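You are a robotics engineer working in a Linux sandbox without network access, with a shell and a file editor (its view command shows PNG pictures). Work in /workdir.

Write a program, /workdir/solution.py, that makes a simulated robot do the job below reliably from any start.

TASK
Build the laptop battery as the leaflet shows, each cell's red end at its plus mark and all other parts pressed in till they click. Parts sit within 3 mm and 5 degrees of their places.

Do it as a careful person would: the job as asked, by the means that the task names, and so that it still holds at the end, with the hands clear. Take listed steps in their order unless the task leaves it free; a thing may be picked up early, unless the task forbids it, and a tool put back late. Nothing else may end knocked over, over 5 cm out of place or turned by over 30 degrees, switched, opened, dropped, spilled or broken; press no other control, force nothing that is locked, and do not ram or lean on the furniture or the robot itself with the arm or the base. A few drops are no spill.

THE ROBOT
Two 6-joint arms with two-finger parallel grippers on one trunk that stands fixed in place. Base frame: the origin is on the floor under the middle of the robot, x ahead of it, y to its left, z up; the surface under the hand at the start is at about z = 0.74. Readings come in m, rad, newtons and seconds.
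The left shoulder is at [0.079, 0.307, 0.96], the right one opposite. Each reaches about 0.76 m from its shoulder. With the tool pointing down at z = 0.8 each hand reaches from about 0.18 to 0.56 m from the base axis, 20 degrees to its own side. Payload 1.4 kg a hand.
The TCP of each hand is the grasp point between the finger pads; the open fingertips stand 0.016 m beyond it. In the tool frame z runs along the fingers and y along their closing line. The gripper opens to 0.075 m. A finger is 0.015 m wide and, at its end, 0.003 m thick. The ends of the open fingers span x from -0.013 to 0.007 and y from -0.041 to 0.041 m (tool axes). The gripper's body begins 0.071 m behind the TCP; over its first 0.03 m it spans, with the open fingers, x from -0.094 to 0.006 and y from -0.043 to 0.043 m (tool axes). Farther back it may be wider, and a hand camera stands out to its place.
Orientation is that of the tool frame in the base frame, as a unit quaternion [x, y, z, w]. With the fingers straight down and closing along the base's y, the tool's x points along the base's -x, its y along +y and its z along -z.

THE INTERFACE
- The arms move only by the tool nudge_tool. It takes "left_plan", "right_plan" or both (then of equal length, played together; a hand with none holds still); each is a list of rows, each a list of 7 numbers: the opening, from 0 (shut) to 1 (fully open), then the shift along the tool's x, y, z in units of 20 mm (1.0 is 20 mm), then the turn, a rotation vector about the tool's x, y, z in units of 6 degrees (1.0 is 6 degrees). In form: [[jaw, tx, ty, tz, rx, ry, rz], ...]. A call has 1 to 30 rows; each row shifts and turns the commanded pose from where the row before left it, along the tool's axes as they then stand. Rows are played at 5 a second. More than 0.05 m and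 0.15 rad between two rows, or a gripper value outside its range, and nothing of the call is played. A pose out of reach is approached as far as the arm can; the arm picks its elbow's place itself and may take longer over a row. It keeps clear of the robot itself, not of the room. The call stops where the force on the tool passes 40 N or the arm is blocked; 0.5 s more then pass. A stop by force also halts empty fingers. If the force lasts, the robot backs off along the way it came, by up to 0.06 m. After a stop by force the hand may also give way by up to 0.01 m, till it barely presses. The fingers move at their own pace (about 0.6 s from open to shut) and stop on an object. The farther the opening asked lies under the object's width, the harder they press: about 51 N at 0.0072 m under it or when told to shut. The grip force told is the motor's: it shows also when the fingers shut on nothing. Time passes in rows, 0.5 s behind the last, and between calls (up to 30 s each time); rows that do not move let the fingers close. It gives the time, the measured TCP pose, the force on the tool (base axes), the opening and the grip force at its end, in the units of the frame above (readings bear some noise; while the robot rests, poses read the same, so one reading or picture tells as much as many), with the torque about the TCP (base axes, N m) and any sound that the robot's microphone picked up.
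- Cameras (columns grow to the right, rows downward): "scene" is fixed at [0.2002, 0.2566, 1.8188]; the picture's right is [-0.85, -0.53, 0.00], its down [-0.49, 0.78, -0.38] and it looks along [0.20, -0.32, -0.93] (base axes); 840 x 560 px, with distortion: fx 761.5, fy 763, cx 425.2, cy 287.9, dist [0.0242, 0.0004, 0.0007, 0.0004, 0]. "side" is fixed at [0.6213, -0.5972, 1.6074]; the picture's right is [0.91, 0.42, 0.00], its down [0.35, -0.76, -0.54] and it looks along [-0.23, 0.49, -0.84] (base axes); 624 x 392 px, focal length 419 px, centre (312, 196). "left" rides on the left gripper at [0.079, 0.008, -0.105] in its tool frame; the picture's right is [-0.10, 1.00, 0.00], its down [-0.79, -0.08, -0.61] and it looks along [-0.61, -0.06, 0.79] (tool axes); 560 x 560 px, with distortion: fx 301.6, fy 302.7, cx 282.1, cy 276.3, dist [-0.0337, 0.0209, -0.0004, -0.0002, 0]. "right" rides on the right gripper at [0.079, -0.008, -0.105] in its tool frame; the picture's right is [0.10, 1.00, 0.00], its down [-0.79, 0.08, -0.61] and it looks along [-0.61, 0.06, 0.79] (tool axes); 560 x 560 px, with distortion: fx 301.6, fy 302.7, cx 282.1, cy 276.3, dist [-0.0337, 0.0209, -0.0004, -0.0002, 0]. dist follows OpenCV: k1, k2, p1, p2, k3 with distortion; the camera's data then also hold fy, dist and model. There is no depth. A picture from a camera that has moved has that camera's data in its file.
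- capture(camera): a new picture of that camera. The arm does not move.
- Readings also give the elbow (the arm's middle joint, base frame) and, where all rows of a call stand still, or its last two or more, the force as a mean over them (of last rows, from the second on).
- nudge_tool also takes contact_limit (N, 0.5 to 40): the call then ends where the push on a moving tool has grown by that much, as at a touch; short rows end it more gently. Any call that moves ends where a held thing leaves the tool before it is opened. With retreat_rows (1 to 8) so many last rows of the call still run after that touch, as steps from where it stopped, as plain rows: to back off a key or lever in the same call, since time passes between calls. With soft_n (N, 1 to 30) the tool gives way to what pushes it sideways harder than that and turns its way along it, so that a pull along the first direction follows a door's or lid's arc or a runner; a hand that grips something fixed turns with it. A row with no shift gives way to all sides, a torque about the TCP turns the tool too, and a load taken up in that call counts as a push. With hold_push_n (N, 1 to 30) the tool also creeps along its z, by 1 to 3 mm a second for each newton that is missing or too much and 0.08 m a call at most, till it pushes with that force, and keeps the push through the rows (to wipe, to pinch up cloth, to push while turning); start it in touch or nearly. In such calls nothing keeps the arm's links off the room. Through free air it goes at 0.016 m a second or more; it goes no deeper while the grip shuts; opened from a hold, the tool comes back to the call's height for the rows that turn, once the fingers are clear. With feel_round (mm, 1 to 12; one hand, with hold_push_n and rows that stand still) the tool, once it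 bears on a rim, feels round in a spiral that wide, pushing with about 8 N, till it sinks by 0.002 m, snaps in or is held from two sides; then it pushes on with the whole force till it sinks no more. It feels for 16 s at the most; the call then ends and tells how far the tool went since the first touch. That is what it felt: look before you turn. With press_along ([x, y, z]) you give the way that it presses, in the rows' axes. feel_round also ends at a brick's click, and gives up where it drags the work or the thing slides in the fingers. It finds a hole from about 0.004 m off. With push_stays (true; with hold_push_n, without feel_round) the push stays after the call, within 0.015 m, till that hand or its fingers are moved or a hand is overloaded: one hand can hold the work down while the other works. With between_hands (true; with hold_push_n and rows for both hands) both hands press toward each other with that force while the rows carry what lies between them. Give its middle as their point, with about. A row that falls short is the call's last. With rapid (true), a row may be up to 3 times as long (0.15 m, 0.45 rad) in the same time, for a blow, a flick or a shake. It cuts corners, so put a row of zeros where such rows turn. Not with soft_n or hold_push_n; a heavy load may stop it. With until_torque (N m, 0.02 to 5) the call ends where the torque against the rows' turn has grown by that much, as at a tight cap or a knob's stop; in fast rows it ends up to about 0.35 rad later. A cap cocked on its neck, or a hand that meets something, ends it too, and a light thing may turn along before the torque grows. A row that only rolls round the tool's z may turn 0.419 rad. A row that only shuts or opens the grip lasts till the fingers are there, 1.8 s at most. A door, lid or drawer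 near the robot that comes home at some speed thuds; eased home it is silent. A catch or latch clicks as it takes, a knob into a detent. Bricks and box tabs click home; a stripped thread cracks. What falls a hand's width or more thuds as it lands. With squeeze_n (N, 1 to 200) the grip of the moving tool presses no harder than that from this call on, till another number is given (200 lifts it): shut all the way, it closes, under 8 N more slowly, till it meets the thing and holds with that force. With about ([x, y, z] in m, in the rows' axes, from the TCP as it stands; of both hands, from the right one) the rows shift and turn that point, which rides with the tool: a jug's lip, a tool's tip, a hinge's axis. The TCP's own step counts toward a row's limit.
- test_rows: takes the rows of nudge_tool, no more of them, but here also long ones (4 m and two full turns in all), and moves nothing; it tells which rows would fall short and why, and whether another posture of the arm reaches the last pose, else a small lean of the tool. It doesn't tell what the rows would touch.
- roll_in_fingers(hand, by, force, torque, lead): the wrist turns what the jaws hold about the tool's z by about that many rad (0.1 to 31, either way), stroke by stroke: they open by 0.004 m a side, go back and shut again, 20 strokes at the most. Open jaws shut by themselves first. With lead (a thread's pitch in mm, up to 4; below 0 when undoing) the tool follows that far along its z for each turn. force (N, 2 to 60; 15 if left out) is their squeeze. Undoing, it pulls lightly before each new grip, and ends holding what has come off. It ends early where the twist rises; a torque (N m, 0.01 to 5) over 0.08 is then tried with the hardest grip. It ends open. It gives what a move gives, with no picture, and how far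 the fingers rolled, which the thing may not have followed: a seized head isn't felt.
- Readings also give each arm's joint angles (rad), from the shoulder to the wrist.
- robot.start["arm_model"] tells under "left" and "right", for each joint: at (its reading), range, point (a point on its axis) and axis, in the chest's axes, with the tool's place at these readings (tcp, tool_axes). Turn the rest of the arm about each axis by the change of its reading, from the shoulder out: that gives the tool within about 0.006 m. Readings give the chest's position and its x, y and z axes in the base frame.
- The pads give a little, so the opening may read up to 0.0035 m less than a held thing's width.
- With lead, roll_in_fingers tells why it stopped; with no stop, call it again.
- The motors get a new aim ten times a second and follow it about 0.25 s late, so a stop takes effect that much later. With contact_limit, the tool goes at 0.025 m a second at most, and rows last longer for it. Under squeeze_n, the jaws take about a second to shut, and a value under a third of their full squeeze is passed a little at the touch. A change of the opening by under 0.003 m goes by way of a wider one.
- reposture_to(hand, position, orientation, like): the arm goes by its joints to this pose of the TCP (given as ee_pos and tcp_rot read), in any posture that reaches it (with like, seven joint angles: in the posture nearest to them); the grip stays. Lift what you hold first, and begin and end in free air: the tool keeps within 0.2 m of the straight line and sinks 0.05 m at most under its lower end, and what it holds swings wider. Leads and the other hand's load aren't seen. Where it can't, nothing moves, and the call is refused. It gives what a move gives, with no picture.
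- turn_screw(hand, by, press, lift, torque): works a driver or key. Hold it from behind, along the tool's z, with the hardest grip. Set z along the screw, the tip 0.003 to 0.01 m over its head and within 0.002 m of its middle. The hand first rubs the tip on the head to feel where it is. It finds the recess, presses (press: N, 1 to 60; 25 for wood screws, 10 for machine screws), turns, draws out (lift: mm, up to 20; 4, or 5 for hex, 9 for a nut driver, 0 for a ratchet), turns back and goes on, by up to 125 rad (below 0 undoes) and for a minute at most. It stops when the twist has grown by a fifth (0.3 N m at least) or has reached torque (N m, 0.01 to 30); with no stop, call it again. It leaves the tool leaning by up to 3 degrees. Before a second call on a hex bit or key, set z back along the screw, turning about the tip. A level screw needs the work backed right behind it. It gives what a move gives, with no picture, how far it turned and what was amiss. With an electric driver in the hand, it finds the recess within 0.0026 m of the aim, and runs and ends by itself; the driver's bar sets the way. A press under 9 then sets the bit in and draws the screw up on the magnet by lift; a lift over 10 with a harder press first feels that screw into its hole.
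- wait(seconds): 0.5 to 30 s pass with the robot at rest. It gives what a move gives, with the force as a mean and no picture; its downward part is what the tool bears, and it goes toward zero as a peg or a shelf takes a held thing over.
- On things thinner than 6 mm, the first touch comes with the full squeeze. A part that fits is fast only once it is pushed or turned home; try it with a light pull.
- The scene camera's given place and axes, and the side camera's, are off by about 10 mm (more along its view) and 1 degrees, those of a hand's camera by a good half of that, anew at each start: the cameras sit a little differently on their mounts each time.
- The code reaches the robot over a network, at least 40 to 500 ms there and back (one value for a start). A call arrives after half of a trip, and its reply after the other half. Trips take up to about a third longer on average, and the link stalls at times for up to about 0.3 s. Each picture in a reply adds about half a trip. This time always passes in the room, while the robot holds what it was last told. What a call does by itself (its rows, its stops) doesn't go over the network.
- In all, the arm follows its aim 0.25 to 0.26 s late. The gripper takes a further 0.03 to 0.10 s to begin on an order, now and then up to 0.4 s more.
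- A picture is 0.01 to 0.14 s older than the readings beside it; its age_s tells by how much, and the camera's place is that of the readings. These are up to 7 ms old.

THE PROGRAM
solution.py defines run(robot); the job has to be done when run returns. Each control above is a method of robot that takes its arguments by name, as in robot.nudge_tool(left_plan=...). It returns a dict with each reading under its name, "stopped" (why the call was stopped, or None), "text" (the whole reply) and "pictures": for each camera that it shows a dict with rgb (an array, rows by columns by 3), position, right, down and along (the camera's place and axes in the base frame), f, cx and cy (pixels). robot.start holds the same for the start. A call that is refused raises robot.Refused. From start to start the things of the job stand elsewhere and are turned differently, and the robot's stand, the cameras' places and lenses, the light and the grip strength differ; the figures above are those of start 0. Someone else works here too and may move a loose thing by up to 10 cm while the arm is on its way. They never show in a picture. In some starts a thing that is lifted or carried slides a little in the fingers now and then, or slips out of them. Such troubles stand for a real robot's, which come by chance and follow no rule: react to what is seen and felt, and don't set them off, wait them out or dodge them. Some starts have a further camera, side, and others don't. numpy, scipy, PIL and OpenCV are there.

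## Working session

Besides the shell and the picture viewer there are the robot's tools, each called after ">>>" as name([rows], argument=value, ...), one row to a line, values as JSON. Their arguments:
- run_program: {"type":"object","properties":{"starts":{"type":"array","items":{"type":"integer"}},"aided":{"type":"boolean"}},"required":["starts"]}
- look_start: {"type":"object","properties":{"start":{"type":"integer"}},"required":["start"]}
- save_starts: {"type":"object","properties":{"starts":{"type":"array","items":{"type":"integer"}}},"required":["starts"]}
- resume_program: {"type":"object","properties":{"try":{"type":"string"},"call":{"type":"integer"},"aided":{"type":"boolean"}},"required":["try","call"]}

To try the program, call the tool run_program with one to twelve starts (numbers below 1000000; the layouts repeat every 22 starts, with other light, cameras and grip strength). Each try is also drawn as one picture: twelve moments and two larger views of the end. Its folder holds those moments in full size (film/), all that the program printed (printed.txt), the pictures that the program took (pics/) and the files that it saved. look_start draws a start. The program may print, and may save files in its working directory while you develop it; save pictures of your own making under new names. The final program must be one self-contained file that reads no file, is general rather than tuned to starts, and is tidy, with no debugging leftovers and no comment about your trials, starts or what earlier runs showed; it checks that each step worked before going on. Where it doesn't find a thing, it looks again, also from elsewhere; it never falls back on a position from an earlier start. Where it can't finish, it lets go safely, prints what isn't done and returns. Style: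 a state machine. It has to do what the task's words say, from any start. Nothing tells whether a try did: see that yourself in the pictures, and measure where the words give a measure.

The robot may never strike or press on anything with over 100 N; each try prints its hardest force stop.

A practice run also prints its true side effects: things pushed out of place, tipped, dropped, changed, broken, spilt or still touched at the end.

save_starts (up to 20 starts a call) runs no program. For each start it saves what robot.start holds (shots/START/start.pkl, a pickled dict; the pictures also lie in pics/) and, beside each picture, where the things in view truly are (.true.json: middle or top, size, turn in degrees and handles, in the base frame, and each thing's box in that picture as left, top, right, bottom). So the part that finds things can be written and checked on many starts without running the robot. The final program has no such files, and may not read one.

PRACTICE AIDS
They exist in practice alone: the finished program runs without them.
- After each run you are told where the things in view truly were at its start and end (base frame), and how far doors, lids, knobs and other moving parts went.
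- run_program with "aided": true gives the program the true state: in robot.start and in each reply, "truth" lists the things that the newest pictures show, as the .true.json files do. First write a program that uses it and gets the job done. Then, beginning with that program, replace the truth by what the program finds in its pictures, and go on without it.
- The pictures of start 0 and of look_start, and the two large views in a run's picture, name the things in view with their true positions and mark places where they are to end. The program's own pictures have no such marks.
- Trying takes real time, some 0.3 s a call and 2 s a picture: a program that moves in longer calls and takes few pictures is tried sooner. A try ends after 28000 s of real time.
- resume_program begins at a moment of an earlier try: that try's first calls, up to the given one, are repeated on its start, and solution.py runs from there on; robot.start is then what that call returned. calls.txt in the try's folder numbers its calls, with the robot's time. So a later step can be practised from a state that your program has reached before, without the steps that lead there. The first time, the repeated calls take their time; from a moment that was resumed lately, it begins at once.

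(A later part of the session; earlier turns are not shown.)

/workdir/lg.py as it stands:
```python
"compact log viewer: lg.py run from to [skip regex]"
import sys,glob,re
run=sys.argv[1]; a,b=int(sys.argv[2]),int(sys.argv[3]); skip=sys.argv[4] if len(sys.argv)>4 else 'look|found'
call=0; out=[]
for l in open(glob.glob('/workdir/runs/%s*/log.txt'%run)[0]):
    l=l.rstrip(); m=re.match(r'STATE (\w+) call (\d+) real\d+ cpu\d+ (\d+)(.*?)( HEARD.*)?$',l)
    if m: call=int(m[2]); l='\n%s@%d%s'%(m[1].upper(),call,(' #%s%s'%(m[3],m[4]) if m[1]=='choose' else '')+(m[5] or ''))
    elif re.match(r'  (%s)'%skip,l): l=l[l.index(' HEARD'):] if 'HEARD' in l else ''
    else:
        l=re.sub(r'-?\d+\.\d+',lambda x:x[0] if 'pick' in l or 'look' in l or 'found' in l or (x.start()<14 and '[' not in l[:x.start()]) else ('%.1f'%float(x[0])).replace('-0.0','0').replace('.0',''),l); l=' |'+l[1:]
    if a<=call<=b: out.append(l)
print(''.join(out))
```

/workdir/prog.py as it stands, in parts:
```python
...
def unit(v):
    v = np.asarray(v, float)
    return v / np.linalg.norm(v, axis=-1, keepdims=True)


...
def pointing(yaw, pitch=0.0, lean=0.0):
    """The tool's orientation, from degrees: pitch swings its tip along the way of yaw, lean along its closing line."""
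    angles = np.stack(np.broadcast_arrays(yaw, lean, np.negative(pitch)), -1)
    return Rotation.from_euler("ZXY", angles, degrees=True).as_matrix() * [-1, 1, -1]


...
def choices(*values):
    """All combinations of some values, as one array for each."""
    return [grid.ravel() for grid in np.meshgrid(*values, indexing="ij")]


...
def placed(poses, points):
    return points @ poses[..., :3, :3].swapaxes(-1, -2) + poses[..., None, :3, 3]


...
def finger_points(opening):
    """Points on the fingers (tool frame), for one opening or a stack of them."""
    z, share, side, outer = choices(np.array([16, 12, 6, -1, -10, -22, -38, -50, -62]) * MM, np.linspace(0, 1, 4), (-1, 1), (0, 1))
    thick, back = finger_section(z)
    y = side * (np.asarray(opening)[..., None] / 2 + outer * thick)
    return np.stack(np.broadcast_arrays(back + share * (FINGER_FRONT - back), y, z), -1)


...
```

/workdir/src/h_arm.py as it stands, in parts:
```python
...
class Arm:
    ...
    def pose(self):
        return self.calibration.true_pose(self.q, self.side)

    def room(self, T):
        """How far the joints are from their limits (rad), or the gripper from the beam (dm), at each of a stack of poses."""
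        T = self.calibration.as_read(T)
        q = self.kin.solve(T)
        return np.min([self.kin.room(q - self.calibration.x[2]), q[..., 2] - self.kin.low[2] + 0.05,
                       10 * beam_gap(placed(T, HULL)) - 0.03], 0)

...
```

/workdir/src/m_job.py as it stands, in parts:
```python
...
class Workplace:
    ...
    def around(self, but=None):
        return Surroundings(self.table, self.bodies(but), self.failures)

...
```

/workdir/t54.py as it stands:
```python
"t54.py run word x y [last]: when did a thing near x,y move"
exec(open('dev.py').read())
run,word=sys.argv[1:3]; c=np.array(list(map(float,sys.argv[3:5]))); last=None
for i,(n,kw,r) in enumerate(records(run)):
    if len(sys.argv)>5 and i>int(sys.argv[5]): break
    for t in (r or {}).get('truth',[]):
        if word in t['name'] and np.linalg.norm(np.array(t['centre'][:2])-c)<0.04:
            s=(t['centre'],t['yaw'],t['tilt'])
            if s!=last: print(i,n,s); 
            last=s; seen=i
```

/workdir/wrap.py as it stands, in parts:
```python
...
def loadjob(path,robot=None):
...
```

>>> resume_program(try="045_start71", call=786, aided=true)

```text
start 71: the program ran to its end; ended at 1624 s after 80 calls; force stops 0; side effects: none; picture: runs/046_start71/film.png
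truly, at the start (base frame, m): green cell middle [0.374, 0.241, 0.749], turned 39.0 degrees; green cell middle [0.442, 0.175, 0.753], turned -90.0 degrees; green cell middle [0.484, 0.175, 0.753], turned -90.0 degrees; green cell middle [0.526, 0.175, 0.753], turned -90.0 degrees; green cell middle [0.592, 0.144, 0.753], turned -123.0 degrees; green cell middle [0.695, 0.224, 0.749], turned 2.0 degrees; orange contact plate middle [0.551, -0.25, 0.749], turned -176.0 degrees; orange contact plate middle [0.559, -0.303, 0.749], turned -101.0 degrees; orange contact plate middle [0.36, -0.265, 0.749], turned 178.0 degrees; orange contact plate middle [0.695, -0.187, 0.749], turned 179.0 degrees; green protection board middle [0.472, -0.3, 0.748], turned 60.0 degrees; white connector block middle [0.416, -0.014, 0.749], turned 71.0 degrees; blue charge gauge middle [0.715, -0.287, 0.748], turned -21.0 degrees; yellow heat sensor middle [0.325, -0.141, 0.748], turned 105.0 degrees; black battery lid middle [0.63, -0.015, 0.749], turned -90.0 degrees; red locking tab middle [0.572, -0.103, 0.748], turned 152.0 degrees
truly, at the end (base frame, m): green cell middle [0.494, -0.121, 0.758], turned -90.0 degrees; green cell middle [0.515, -0.05, 0.758], turned -90.0 degrees; green cell middle [0.516, -0.122, 0.758], turned -90.0 degrees; green cell middle [0.494, -0.051, 0.758], turned -90.0 degrees; green cell middle [0.516, 0.021, 0.758], turned -90.0 degrees; green cell middle [0.494, 0.02, 0.758], turned -90.0 degrees; orange contact plate middle [0.505, -0.015, 0.758], turned -91.0 degrees; orange contact plate middle [0.505, -0.086, 0.758], turned -91.0 degrees; orange contact plate middle [0.504, -0.158, 0.758], turned -90.0 degrees; orange contact plate middle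 [0.505, 0.057, 0.758], turned -90.0 degrees; green protection board middle [0.532, 0.013, 0.757], turned 90.0 degrees; white connector block middle [0.531, -0.057, 0.758], turned -90.0 degrees; blue charge gauge middle [0.531, -0.103, 0.758], turned 90.0 degrees; yellow heat sensor middle [0.531, -0.141, 0.758], turned 90.0 degrees; black battery lid middle [0.51, -0.051, 0.765], turned -90.0 degrees; red locking tab middle [0.582, -0.105, 0.748], turned 173.0 degrees
dev stop
fitted 15 calls 866 real 160
```

```bash
cd /workdir && python lg.py 046_start71 0 2000 "look|share" | cut -c1-300; echo "dict(truth=1,time=1200,n=4,resume=('045_start73',198))" > opts.txt
```

```text
SEARCH_TRAY@786 | stray 0.439 [38.1 -5.1 11.1 -19.5 21.2 -94]
CHOOSE@799 #14 lid | pick right 73.9 STAGED [0.539 -0.052 0.760] yaw -97 tilt 49 toolyaw 72 open 72.9 w 55.6 along -0
APPROACH@799 | locate 0.746 [-0.2 0.1 0.2 -0.5 0.2 0.2]
GRIP@803 | locate 0.469 [0.4 0.1 0.2 -0.4 0.3 0.1] | gripped 0.057 [-0.1 -0.8 0.5 -0.6 -0.3 0.2]
LIFT@812 | lifted [-0.5 0 11.5] [-0.3 0.5 -1.8] | hold 0.255 [2.9 0.3 -0.5 2.1 1.6 2.4] [1, 4]
SET_DOWN@815 | hold 0.283 [4.1 0.6 1.3 5.7 -0.8 2.6] [2, 8] | lowered [-1.3 2.9 2.1 0.8 0.4 -0.1] F [-2 -0.4 4.4] | opened
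CHOOSE@824 #14 lid | pick right 13.5 direct [0.366 -0.001 0.747] yaw -92 tilt 18 toolyaw 88 open 67.6 w 55.6 along 0
APPROACH@824 | locate 0.581 [0.9 0.9 1.1 0.5 0.1 6.7]
GRIP@828 | locate 0.559 [1.2 0 1.2 0 0.1 0] | gripped 0.0554 [0.5 0.2 0.8 -0.2 0 0]
LIFT@836 | lifted [-0.6 -0.2 12.2] [-0.3 0.4 -1.6] | hold 0.888 [-1.3 0 1.7 -0.7 -0.1 -0.2] [224, 224]
CARRY@839 | hold 0.933 [0 0 0.2 0 -0.2 0] [221, 221]
INSERT@843 | hold 0.931 [0 0 -0.2 0.5 0.1 0] [256, 257] | settled [-0.2 -0.7 9.1 -0.2 -0.2 0.2] F [-3.5 -1.3 0]
RELEASE@849 | opened
CHECK@852
CHECK_LID@852 | inspect 0.533 [-0.4 -0.2 0.2 0.4 0.2 0.1] | pinched 0.0559 | inspect 0.597 [-0.1 -0.2 0.3 0.3 0.1 0.3]
PRESS@858 | tap 6 [0.5 -0.7 0.3] | tap 11 [0 -0.9 -0.9] | tap 16 [-0.7 -1.2 -2.6] | tapped HEARD snap
TICK_OFF@866
```

>>> resume_program(try="045_start73", call=198, aided=true)

```text
start 73: the program ran to its end; ended at 1085 s after 316 calls; force stops 0; side effects: none; picture: runs/047_start73/film.png
truly, at the start (base frame, m): green cell middle [0.354, 0.132, 0.751], turned -153.0 degrees; green cell middle [0.435, 0.196, 0.749], turned 144.0 degrees; green cell middle [0.484, 0.125, 0.753], turned -90.0 degrees; green cell middle [0.526, 0.125, 0.753], turned -90.0 degrees; green cell middle [0.517, 0.191, 0.749], turned 177.0 degrees; green cell middle [0.568, 0.13, 0.753], turned -90.0 degrees; orange contact plate middle [0.352, -0.346, 0.749], turned 133.0 degrees; orange contact plate middle [0.385, -0.158, 0.749], turned 18.0 degrees; orange contact plate middle [0.448, -0.017, 0.749], turned 151.0 degrees; orange contact plate middle [0.765, -0.336, 0.749], turned 15.0 degrees; green protection board middle [0.344, -0.022, 0.748], turned 88.0 degrees; white connector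 block middle [0.441, -0.278, 0.749], turned -127.0 degrees; blue charge gauge middle [0.341, -0.277, 0.748], turned 85.0 degrees; yellow heat sensor middle [0.377, 0.073, 0.748], turned 51.0 degrees; black battery lid middle [0.63, -0.065, 0.749], turned -90.0 degrees; red locking tab middle [0.505, -0.306, 0.748], turned 38.0 degrees
truly, at the end (base frame, m): green cell middle [0.354, 0.132, 0.751], turned -153.0 degrees; green cell middle [0.435, 0.196, 0.749], turned 144.0 degrees; green cell middle [0.484, 0.125, 0.753], turned -90.0 degrees; green cell middle [0.526, 0.125, 0.753], turned -90.0 degrees; green cell middle [0.517, 0.191, 0.749], turned 177.0 degrees; green cell middle [0.568, 0.13, 0.753], turned -90.0 degrees; orange contact plate middle [0.505, -0.208, 0.758], turned 90.0 degrees; orange contact plate middle [0.505, -0.137, 0.758], turned 90.0 degrees; orange contact plate middle [0.505, -0.065, 0.758], turned 90.0 degrees; orange contact plate middle [0.754, -0.335, 0.742], turned 16.0 degrees; green protection board middle [0.344, -0.022, 0.748], turned 88.0 degrees; white connector block middle [0.441, -0.278, 0.749], turned -127.0 degrees; blue charge gauge middle [0.341, -0.277, 0.748], turned 85.0 degrees; yellow heat sensor middle [0.377, 0.073, 0.748], turned 51.0 degrees; black battery lid middle [0.63, -0.065, 0.749], turned -90.0 degrees; red locking tab middle [0.505, -0.306, 0.748], turned 38.0 degrees
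Giving up: the contact plate would not go in.
Not done: contact plate, protection board, connector block, charge gauge, heat sensor, cell, cell, cell, cell, cell, cell, lid, locking tab, locking tab, grey pad, grey pad
fitted 3 calls 514 real 552
```

```bash
cd /workdir && python lg.py 047_start73 0 330 "look|share|found" | cut -c1-300; python t54.py 047_start73 plate 0.765 -0.336 | head -20
```

```text
CHOOSE@198 #3 contact plate | pick right 163 DRAG [0.754 -0.351 0.742] yaw 106 tilt 56 toolyaw -94 open 40.0 w 0.0 along -4
APPROACH@198 | locate 0.85 [0 -1.2 -1.1 0.3 -0.5 0.4]
DRAW_NEAR@200 | dragged [-73.8 5.1 -7.9] [3 -0.2 -0.4]
CHOOSE@206 #3 contact plate | pick right 122 STAGED [0.683 -0.346 0.742] yaw 105 tilt 42 toolyaw 15 open 52.0 w 40.0 along 0
APPROACH@206 | locate 0.00336 [-5.7 0.8 4.3 0.1 -14.6 0.5]
SEARCH@209
CHOOSE@213 #3 contact plate | pick right 160 DRAG [0.752 -0.351 0.742] yaw 105 tilt 54 toolyaw -94 open 40.0 w 0.0 along -5
APPROACH@213 | locate 0.825 [0.5 1.2 -0.1 1.8 -0.5 -0.7]
DRAW_NEAR@215 | dragged [-73.1 6.9 -7.9] [3.5 -0.8 -0.1]
CHOOSE@222 #3 contact plate | pick right 74.8 STAGED [0.683 -0.345 0.742] yaw 105 tilt 48 toolyaw 10 open 54.3 w 40.0 along -0
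APPROACH@222 | locate 0.00151 [-4.7 -0.8 -2.8 0.1 15 -0.5]
SEARCH@225
CHOOSE@229 #3 contact plate | pick right 161 DRAG [0.753 -0.351 0.742] yaw 106 tilt 54 toolyaw -94 open 40.0 w 0.0 along -5
APPROACH@229 | locate 0.848 [0.3 1.1 -0.3 1.1 -0.4 -0.8]
DRAW_NEAR@231 | dragged [-72.9 6.3 -8] [3.1 -0.3 0.2]
CHOOSE@238 #3 contact plate | pick right 86.7 STAGED [0.683 -0.345 0.742] yaw 105 tilt 48 toolyaw 10 open 54.3 w 40.0 along 0
APPROACH@238 | locate 0.00207 [3.1 -0.3 -5.4 0.1 14.5 -0.4]
SEARCH@241
CHOOSE@245 #3 contact plate | pick right 160 DRAG [0.752 -0.351 0.742] yaw 106 tilt 54 toolyaw -94 open 40.0 w 0.0 along -5
APPROACH@245 | locate 0.817 [0.3 -0.9 0.9 1.1 0.2 0.9]
DRAW_NEAR@247 | dragged [-72.5 5.7 -8] [3 -0.3 0.3]
CHOOSE@253 #3 contact plate | pick right 98.6 DRAG [0.683 -0.345 0.742] yaw 105 tilt 44 toolyaw -94 open 40.0 w 0.0 along -4
APPROACH@253 | locate 0.00172 [0.9 0.5 4.9 0.1 -14.2 0.5]
SEARCH@256
CHOOSE@260 #3 contact plate | pick right 163 DRAG [0.752 -0.351 0.742] yaw 106 tilt 56 toolyaw 86 open 40.0 w 0.0 along 5
APPROACH@260 | locate 0.815 [0.5 -0.7 1 1.2 0.8 0.9]
DRAW_NEAR@262 | dragged [-72 3.6 -7.1] [4.1 -0.8 0.1]
CHOOSE@268 #3 contact plate | pick right 109 DRAG [0.683 -0.345 0.742] yaw 105 tilt 39 toolyaw -94 open 40.0 w 0.0 along -4
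APPROACH@268 | locate 0.00176 [-0.4 0.6 3.2 0.1 -15.3 0.1]
SEARCH@271
CHOOSE@275 #3 contact plate | pick right 163 DRAG [0.753 -0.351 0.742] yaw 105 tilt 56 toolyaw 86 open 40.0 w 0.0 along 5
APPROACH@275 | locate 0.814 [0.5 0.9 -0.5 1.3 -0.8 -0.9]
DRAW_NEAR@277 | dragged [-70.6 3.5 -7.1] [4.3 0.1 0.6]
CHOOSE@284 #3 contact plate | pick right 98.8 STAGED [0.683 -0.345 0.742] yaw 105 tilt 48 toolyaw 10 open 54.3 w 40.0 along 0
APPROACH@284 | locate 0.00246 [-0.7 -0.4 -4 0 14.2 -0.5]
SEARCH@287
CHOOSE@291 #3 contact plate | pick right 163 DRAG [0.752 -0.351 0.742] yaw 106 tilt 56 toolyaw 86 open 40.0 w 0.0 along 5
APPROACH@291 | locate 0.833 [0.6 0.7 -1.4 1.3 -0.5 -0.8]
DRAW_NEAR@293 | dragged [-71.9 3.3 -6.9] [3.3 -0.4 0.6]
CHOOSE@300 #3 contact plate | pick right 111 STAGED [0.684 -0.345 0.742] yaw 105 tilt 48 toolyaw 10 open 54.3 w 40.0 along -0
APPROACH@300 | locate 0.00223 [-1.7 -0.6 -2.8 0.1 15.1 -0.3]
SEARCH@303
CHOOSE@307 #3 contact plate | pick right 162 DRAG [0.752 -0.351 0.742] yaw 105 tilt 56 toolyaw 86 open 40.0 w 0.0 along 5
APPROACH@307 | locate 0.8 [0.6 -1 0.6 1.6 0.9 0.5]
DRAW_NEAR@309 | dragged [-70.8 3.6 -7] [3.3 -0.2 0]
CHOOSE@315 #3 contact plate | pick right 119 DRAG [0.683 -0.345 0.742] yaw 105 tilt 52 toolyaw -94 open 40.0 w 0.0 along -3
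APPROACH@315 | locate 0.00246 [2.4 0.2 5.7 0 -14.9 0.5]
SEARCH@318
CHOOSE@322 #3 contact plate | pick right 162 DRAG [0.751 -0.351 0.742] yaw 105 tilt 56 toolyaw 86 open 40.0 w 0.0 along 5
APPROACH@322 | locate 0.801 [0.6 -0.6 4.4 1.6 0.9 0.7]
DRAW_NEAR@324 | dragged [-70.5 4.1 -6.8] [3.5 0 1]
0 start ([0.77, -0.335, 0.742], 16.0, 90)
6 nudge_tool ([0.77, -0.335, 0.742], 10.0, 90)
7 nudge_tool ([0.77, -0.335, 0.742], 16.0, 90)
22 nudge_tool ([0.77, -0.335, 0.742], 11.0, 90)
23 nudge_tool ([0.77, -0.335, 0.742], 16.0, 90)
38 nudge_tool ([0.77, -0.335, 0.742], 12.0, 90)
39 nudge_tool ([0.77, -0.335, 0.742], 16.0, 90)
53 nudge_tool ([0.77, -0.335, 0.742], 13.0, 90)
54 nudge_tool ([0.77, -0.335, 0.742], 16.0, 90)
68 nudge_tool ([0.77, -0.335, 0.742], 12.0, 90)
69 nudge_tool ([0.77, -0.335, 0.742], 16.0, 90)
84 nudge_tool ([0.77, -0.335, 0.742], 14.0, 90)
85 nudge_tool ([0.77, -0.335, 0.742], 16.0, 90)
100 nudge_tool ([0.77, -0.335, 0.742], 14.0, 90)
101 nudge_tool ([0.77, -0.335, 0.742], 16.0, 90)
115 nudge_tool ([0.77, -0.335, 0.742], 13.0, 90)
116 nudge_tool ([0.77, -0.335, 0.742], 16.0, 90)
131 nudge_tool ([0.77, -0.335, 0.742], 11.0, 90)
132 nudge_tool ([0.768, -0.335, 0.742], 16.0, 90)
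146 nudge_tool ([0.768, -0.335, 0.742], 15.0, 90)
```

```bash
cd /workdir && export OMP_NUM_THREADS=1 && grep -n "def finger_section" -A8 src/d_grip.py && cat > t56.py <<'E'
exec(open('wrap.py').read())
J=loadjob(sorted(glob.glob('runs/045_start73/j/0198_choose*'))[0]); part=[p for p in J.loose if p.kind is PLATE][0]; arm=J.arms[1]; A=J.around(part)
way=unit((arm.kin.base-part.pose[:3,3])*[1,1,0]); print(arm.kin.low,arm.kin.high)
turn,pitch,lean,op=choices(range(0,360,15),range(-60,61,6),range(-66,67,3),(0,0.02,0.04))
R=pointing(np.angle(complex(*way[:2]),deg=True)+turn,pitch,lean); ok=R[:,2,2]<-0.3; R,op=R[ok],op[ok]
pts=placed(pose(R),finger_points(op)); tip=pts[np.arange(len(R)),pts[...,2].argmin(1)]
for beyond in (0,0.016):
    poses=pose(R,part.pose[:3,3]-way*beyond-tip); low=placed(poses,BULK)[...,2].min(1)-TABLE_Z; k=np.nonzero(low>0.003)[0]
    bend=arm.bend(poses[k]); room=arm.room(poses[k])
    for o in (0,0.02,0.04):
      for i in np.argsort(-np.where((room>0.03)&(op[k]==o),bend,-9))[:2]:
        T=poses[k[i]]; print(beyond,o,'bend %.2f room %.2f low %.1f tilt %.0f'%(bend[i],room[i],low[k[i]]*1e3,np.degrees(np.arccos(-T[2,2]))),'z',np.round(T[:3,2],2),'x',np.round(T[:3,0],2))
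E
python t56.py
```

```text
13:def finger_section(z):
14-    return np.interp(z, FINGER_Z, FINGER_THICK), np.interp(z, FINGER_Z, FINGER_BACK)
15-
16-
17-def finger_outline(opening):
18-    """Points on the fingers' outlines (tool frame), the outlines' directions, and the way out of the finger."""
19-    points, ways, outs = [], [], []
20-    z = np.linspace(15 * MM, -37 * MM, 40)
21-    thick, back = finger_section(z)
[-2.5831 -1.5359  0.4301 -1.5359  0.0349 -2.0595] [3.0194 2.0595 3.0543 1.5359 3.1067 2.0595]
0 0 bend 0.59 room 0.40 low 4.9 tilt 56 z [ 0.79  0.25 -0.56] x [ 0.18 -0.97 -0.18]
0 0 bend 0.59 room 0.35 low 7.8 tilt 54 z [ 0.77  0.25 -0.58] x [ 0.27 -0.96 -0.06]
0 0.02 bend 0.63 room 0.44 low 3.9 tilt 60 z [ 0.83 -0.26 -0.5 ] x [ 0.16  0.96 -0.22]
0 0.02 bend 0.63 room 0.44 low 3.9 tilt 60 z [ 0.86  0.13 -0.5 ] x [ 0.02 -0.97 -0.22]
0 0.04 bend 0.71 room 0.38 low 3.8 tilt 63 z [ 0.85  0.27 -0.45] x [ 0.28 -0.96 -0.05]
0 0.04 bend 0.70 room 0.33 low 3.8 tilt 63 z [ 0.8  -0.39 -0.45] x [ 0.41  0.91 -0.05]
0.016 0 bend 0.32 room 0.13 low 4.9 tilt 56 z [ 0.79  0.25 -0.56] x [ 0.18 -0.97 -0.18]
0.016 0 bend 0.31 room 0.12 low 7.8 tilt 54 z [ 0.77  0.25 -0.58] x [ 0.27 -0.96 -0.06]
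0.016 0.02 bend 0.39 room 0.20 low 3.9 tilt 60 z [ 0.83 -0.26 -0.5 ] x [ 0.16  0.96 -0.22]
0.016 0.02 bend 0.39 room 0.20 low 3.9 tilt 60 z [ 0.86  0.13 -0.5 ] x [ 0.02 -0.97 -0.22]
0.016 0.04 bend 0.51 room 0.32 low 3.8 tilt 63 z [ 0.85  0.27 -0.45] x [ 0.28 -0.96 -0.05]
0.016 0.04 bend 0.50 room 0.31 low 3.8 tilt 63 z [ 0.8  -0.39 -0.45] x [ 0.41  0.91 -0.05]
```

```bash
cd /workdir && cat opts.txt && ls && wc -l src/*.py && cat solution.py | head -5
```

```text
dict(truth=1,time=1200,n=4,resume=('045_start73',198))
__pycache__
a.txt
b.txt
build.py
cal0.pkl
cams0.pkl
cols.pkl
crop.py
dev.py
e1.py
e10.py
e11.py
e12.py
e2.py
e3.py
e4.py
e5.py
e6.py
e7.py
e8.py
e9.py
ed.py
ev.py
exp1.py
exp2.py
final.py
final_043.py
geo.py
grips.pkl
lg.py
opts.txt
ov.py
parts0.pkl
parts1.pkl
peek.py
pics
pics.py
plot.py
poses0.pkl
prog.py
runs
sh.py
shots
sol_wrap.py
solution.py
src
src_c10
src_c11
src_c12
start0
strip.py
t1.py
t10.py
t11.py
t12.py
t13.py
t14.py
t16.py
t17.py
t18.py
t19.py
t2.py
t20.py
t21.py
t22.py
t23.py
t24.py
t25.py
t26.py
t27.py
t28.py
t29.py
t3.py
t30.py
t31.py
t32.py
t33.py
t34.py
t35.py
t36.py
t37.py
t38.py
t39.py
t4.py
t40.py
t41.py
t42.py
t43.py
t44.py
t45.py
t46.py
t47.py
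t48.py
t49.py
t5.py
t50.py
t51.py
t52.py
t53.py
t54.py
t55.py
t56.py
t6.py
t7.py
t8.py
t9.py
tr.py
traypar.pkl
trays.pkl
v
wrap.py
x1.py
x2.py
   200 src/a_base.py
    70 src/b_cam.py
   211 src/c_track.py
    82 src/d_grip.py
   104 src/e_parts.py
   271 src/f_see.py
    76 src/f_table.py
   150 src/g_cal.py
   257 src/h_arm.py
   233 src/k_plan.py
   785 src/m_job.py
  2439 total
exec(open('/workdir/wrap.py').read())
```

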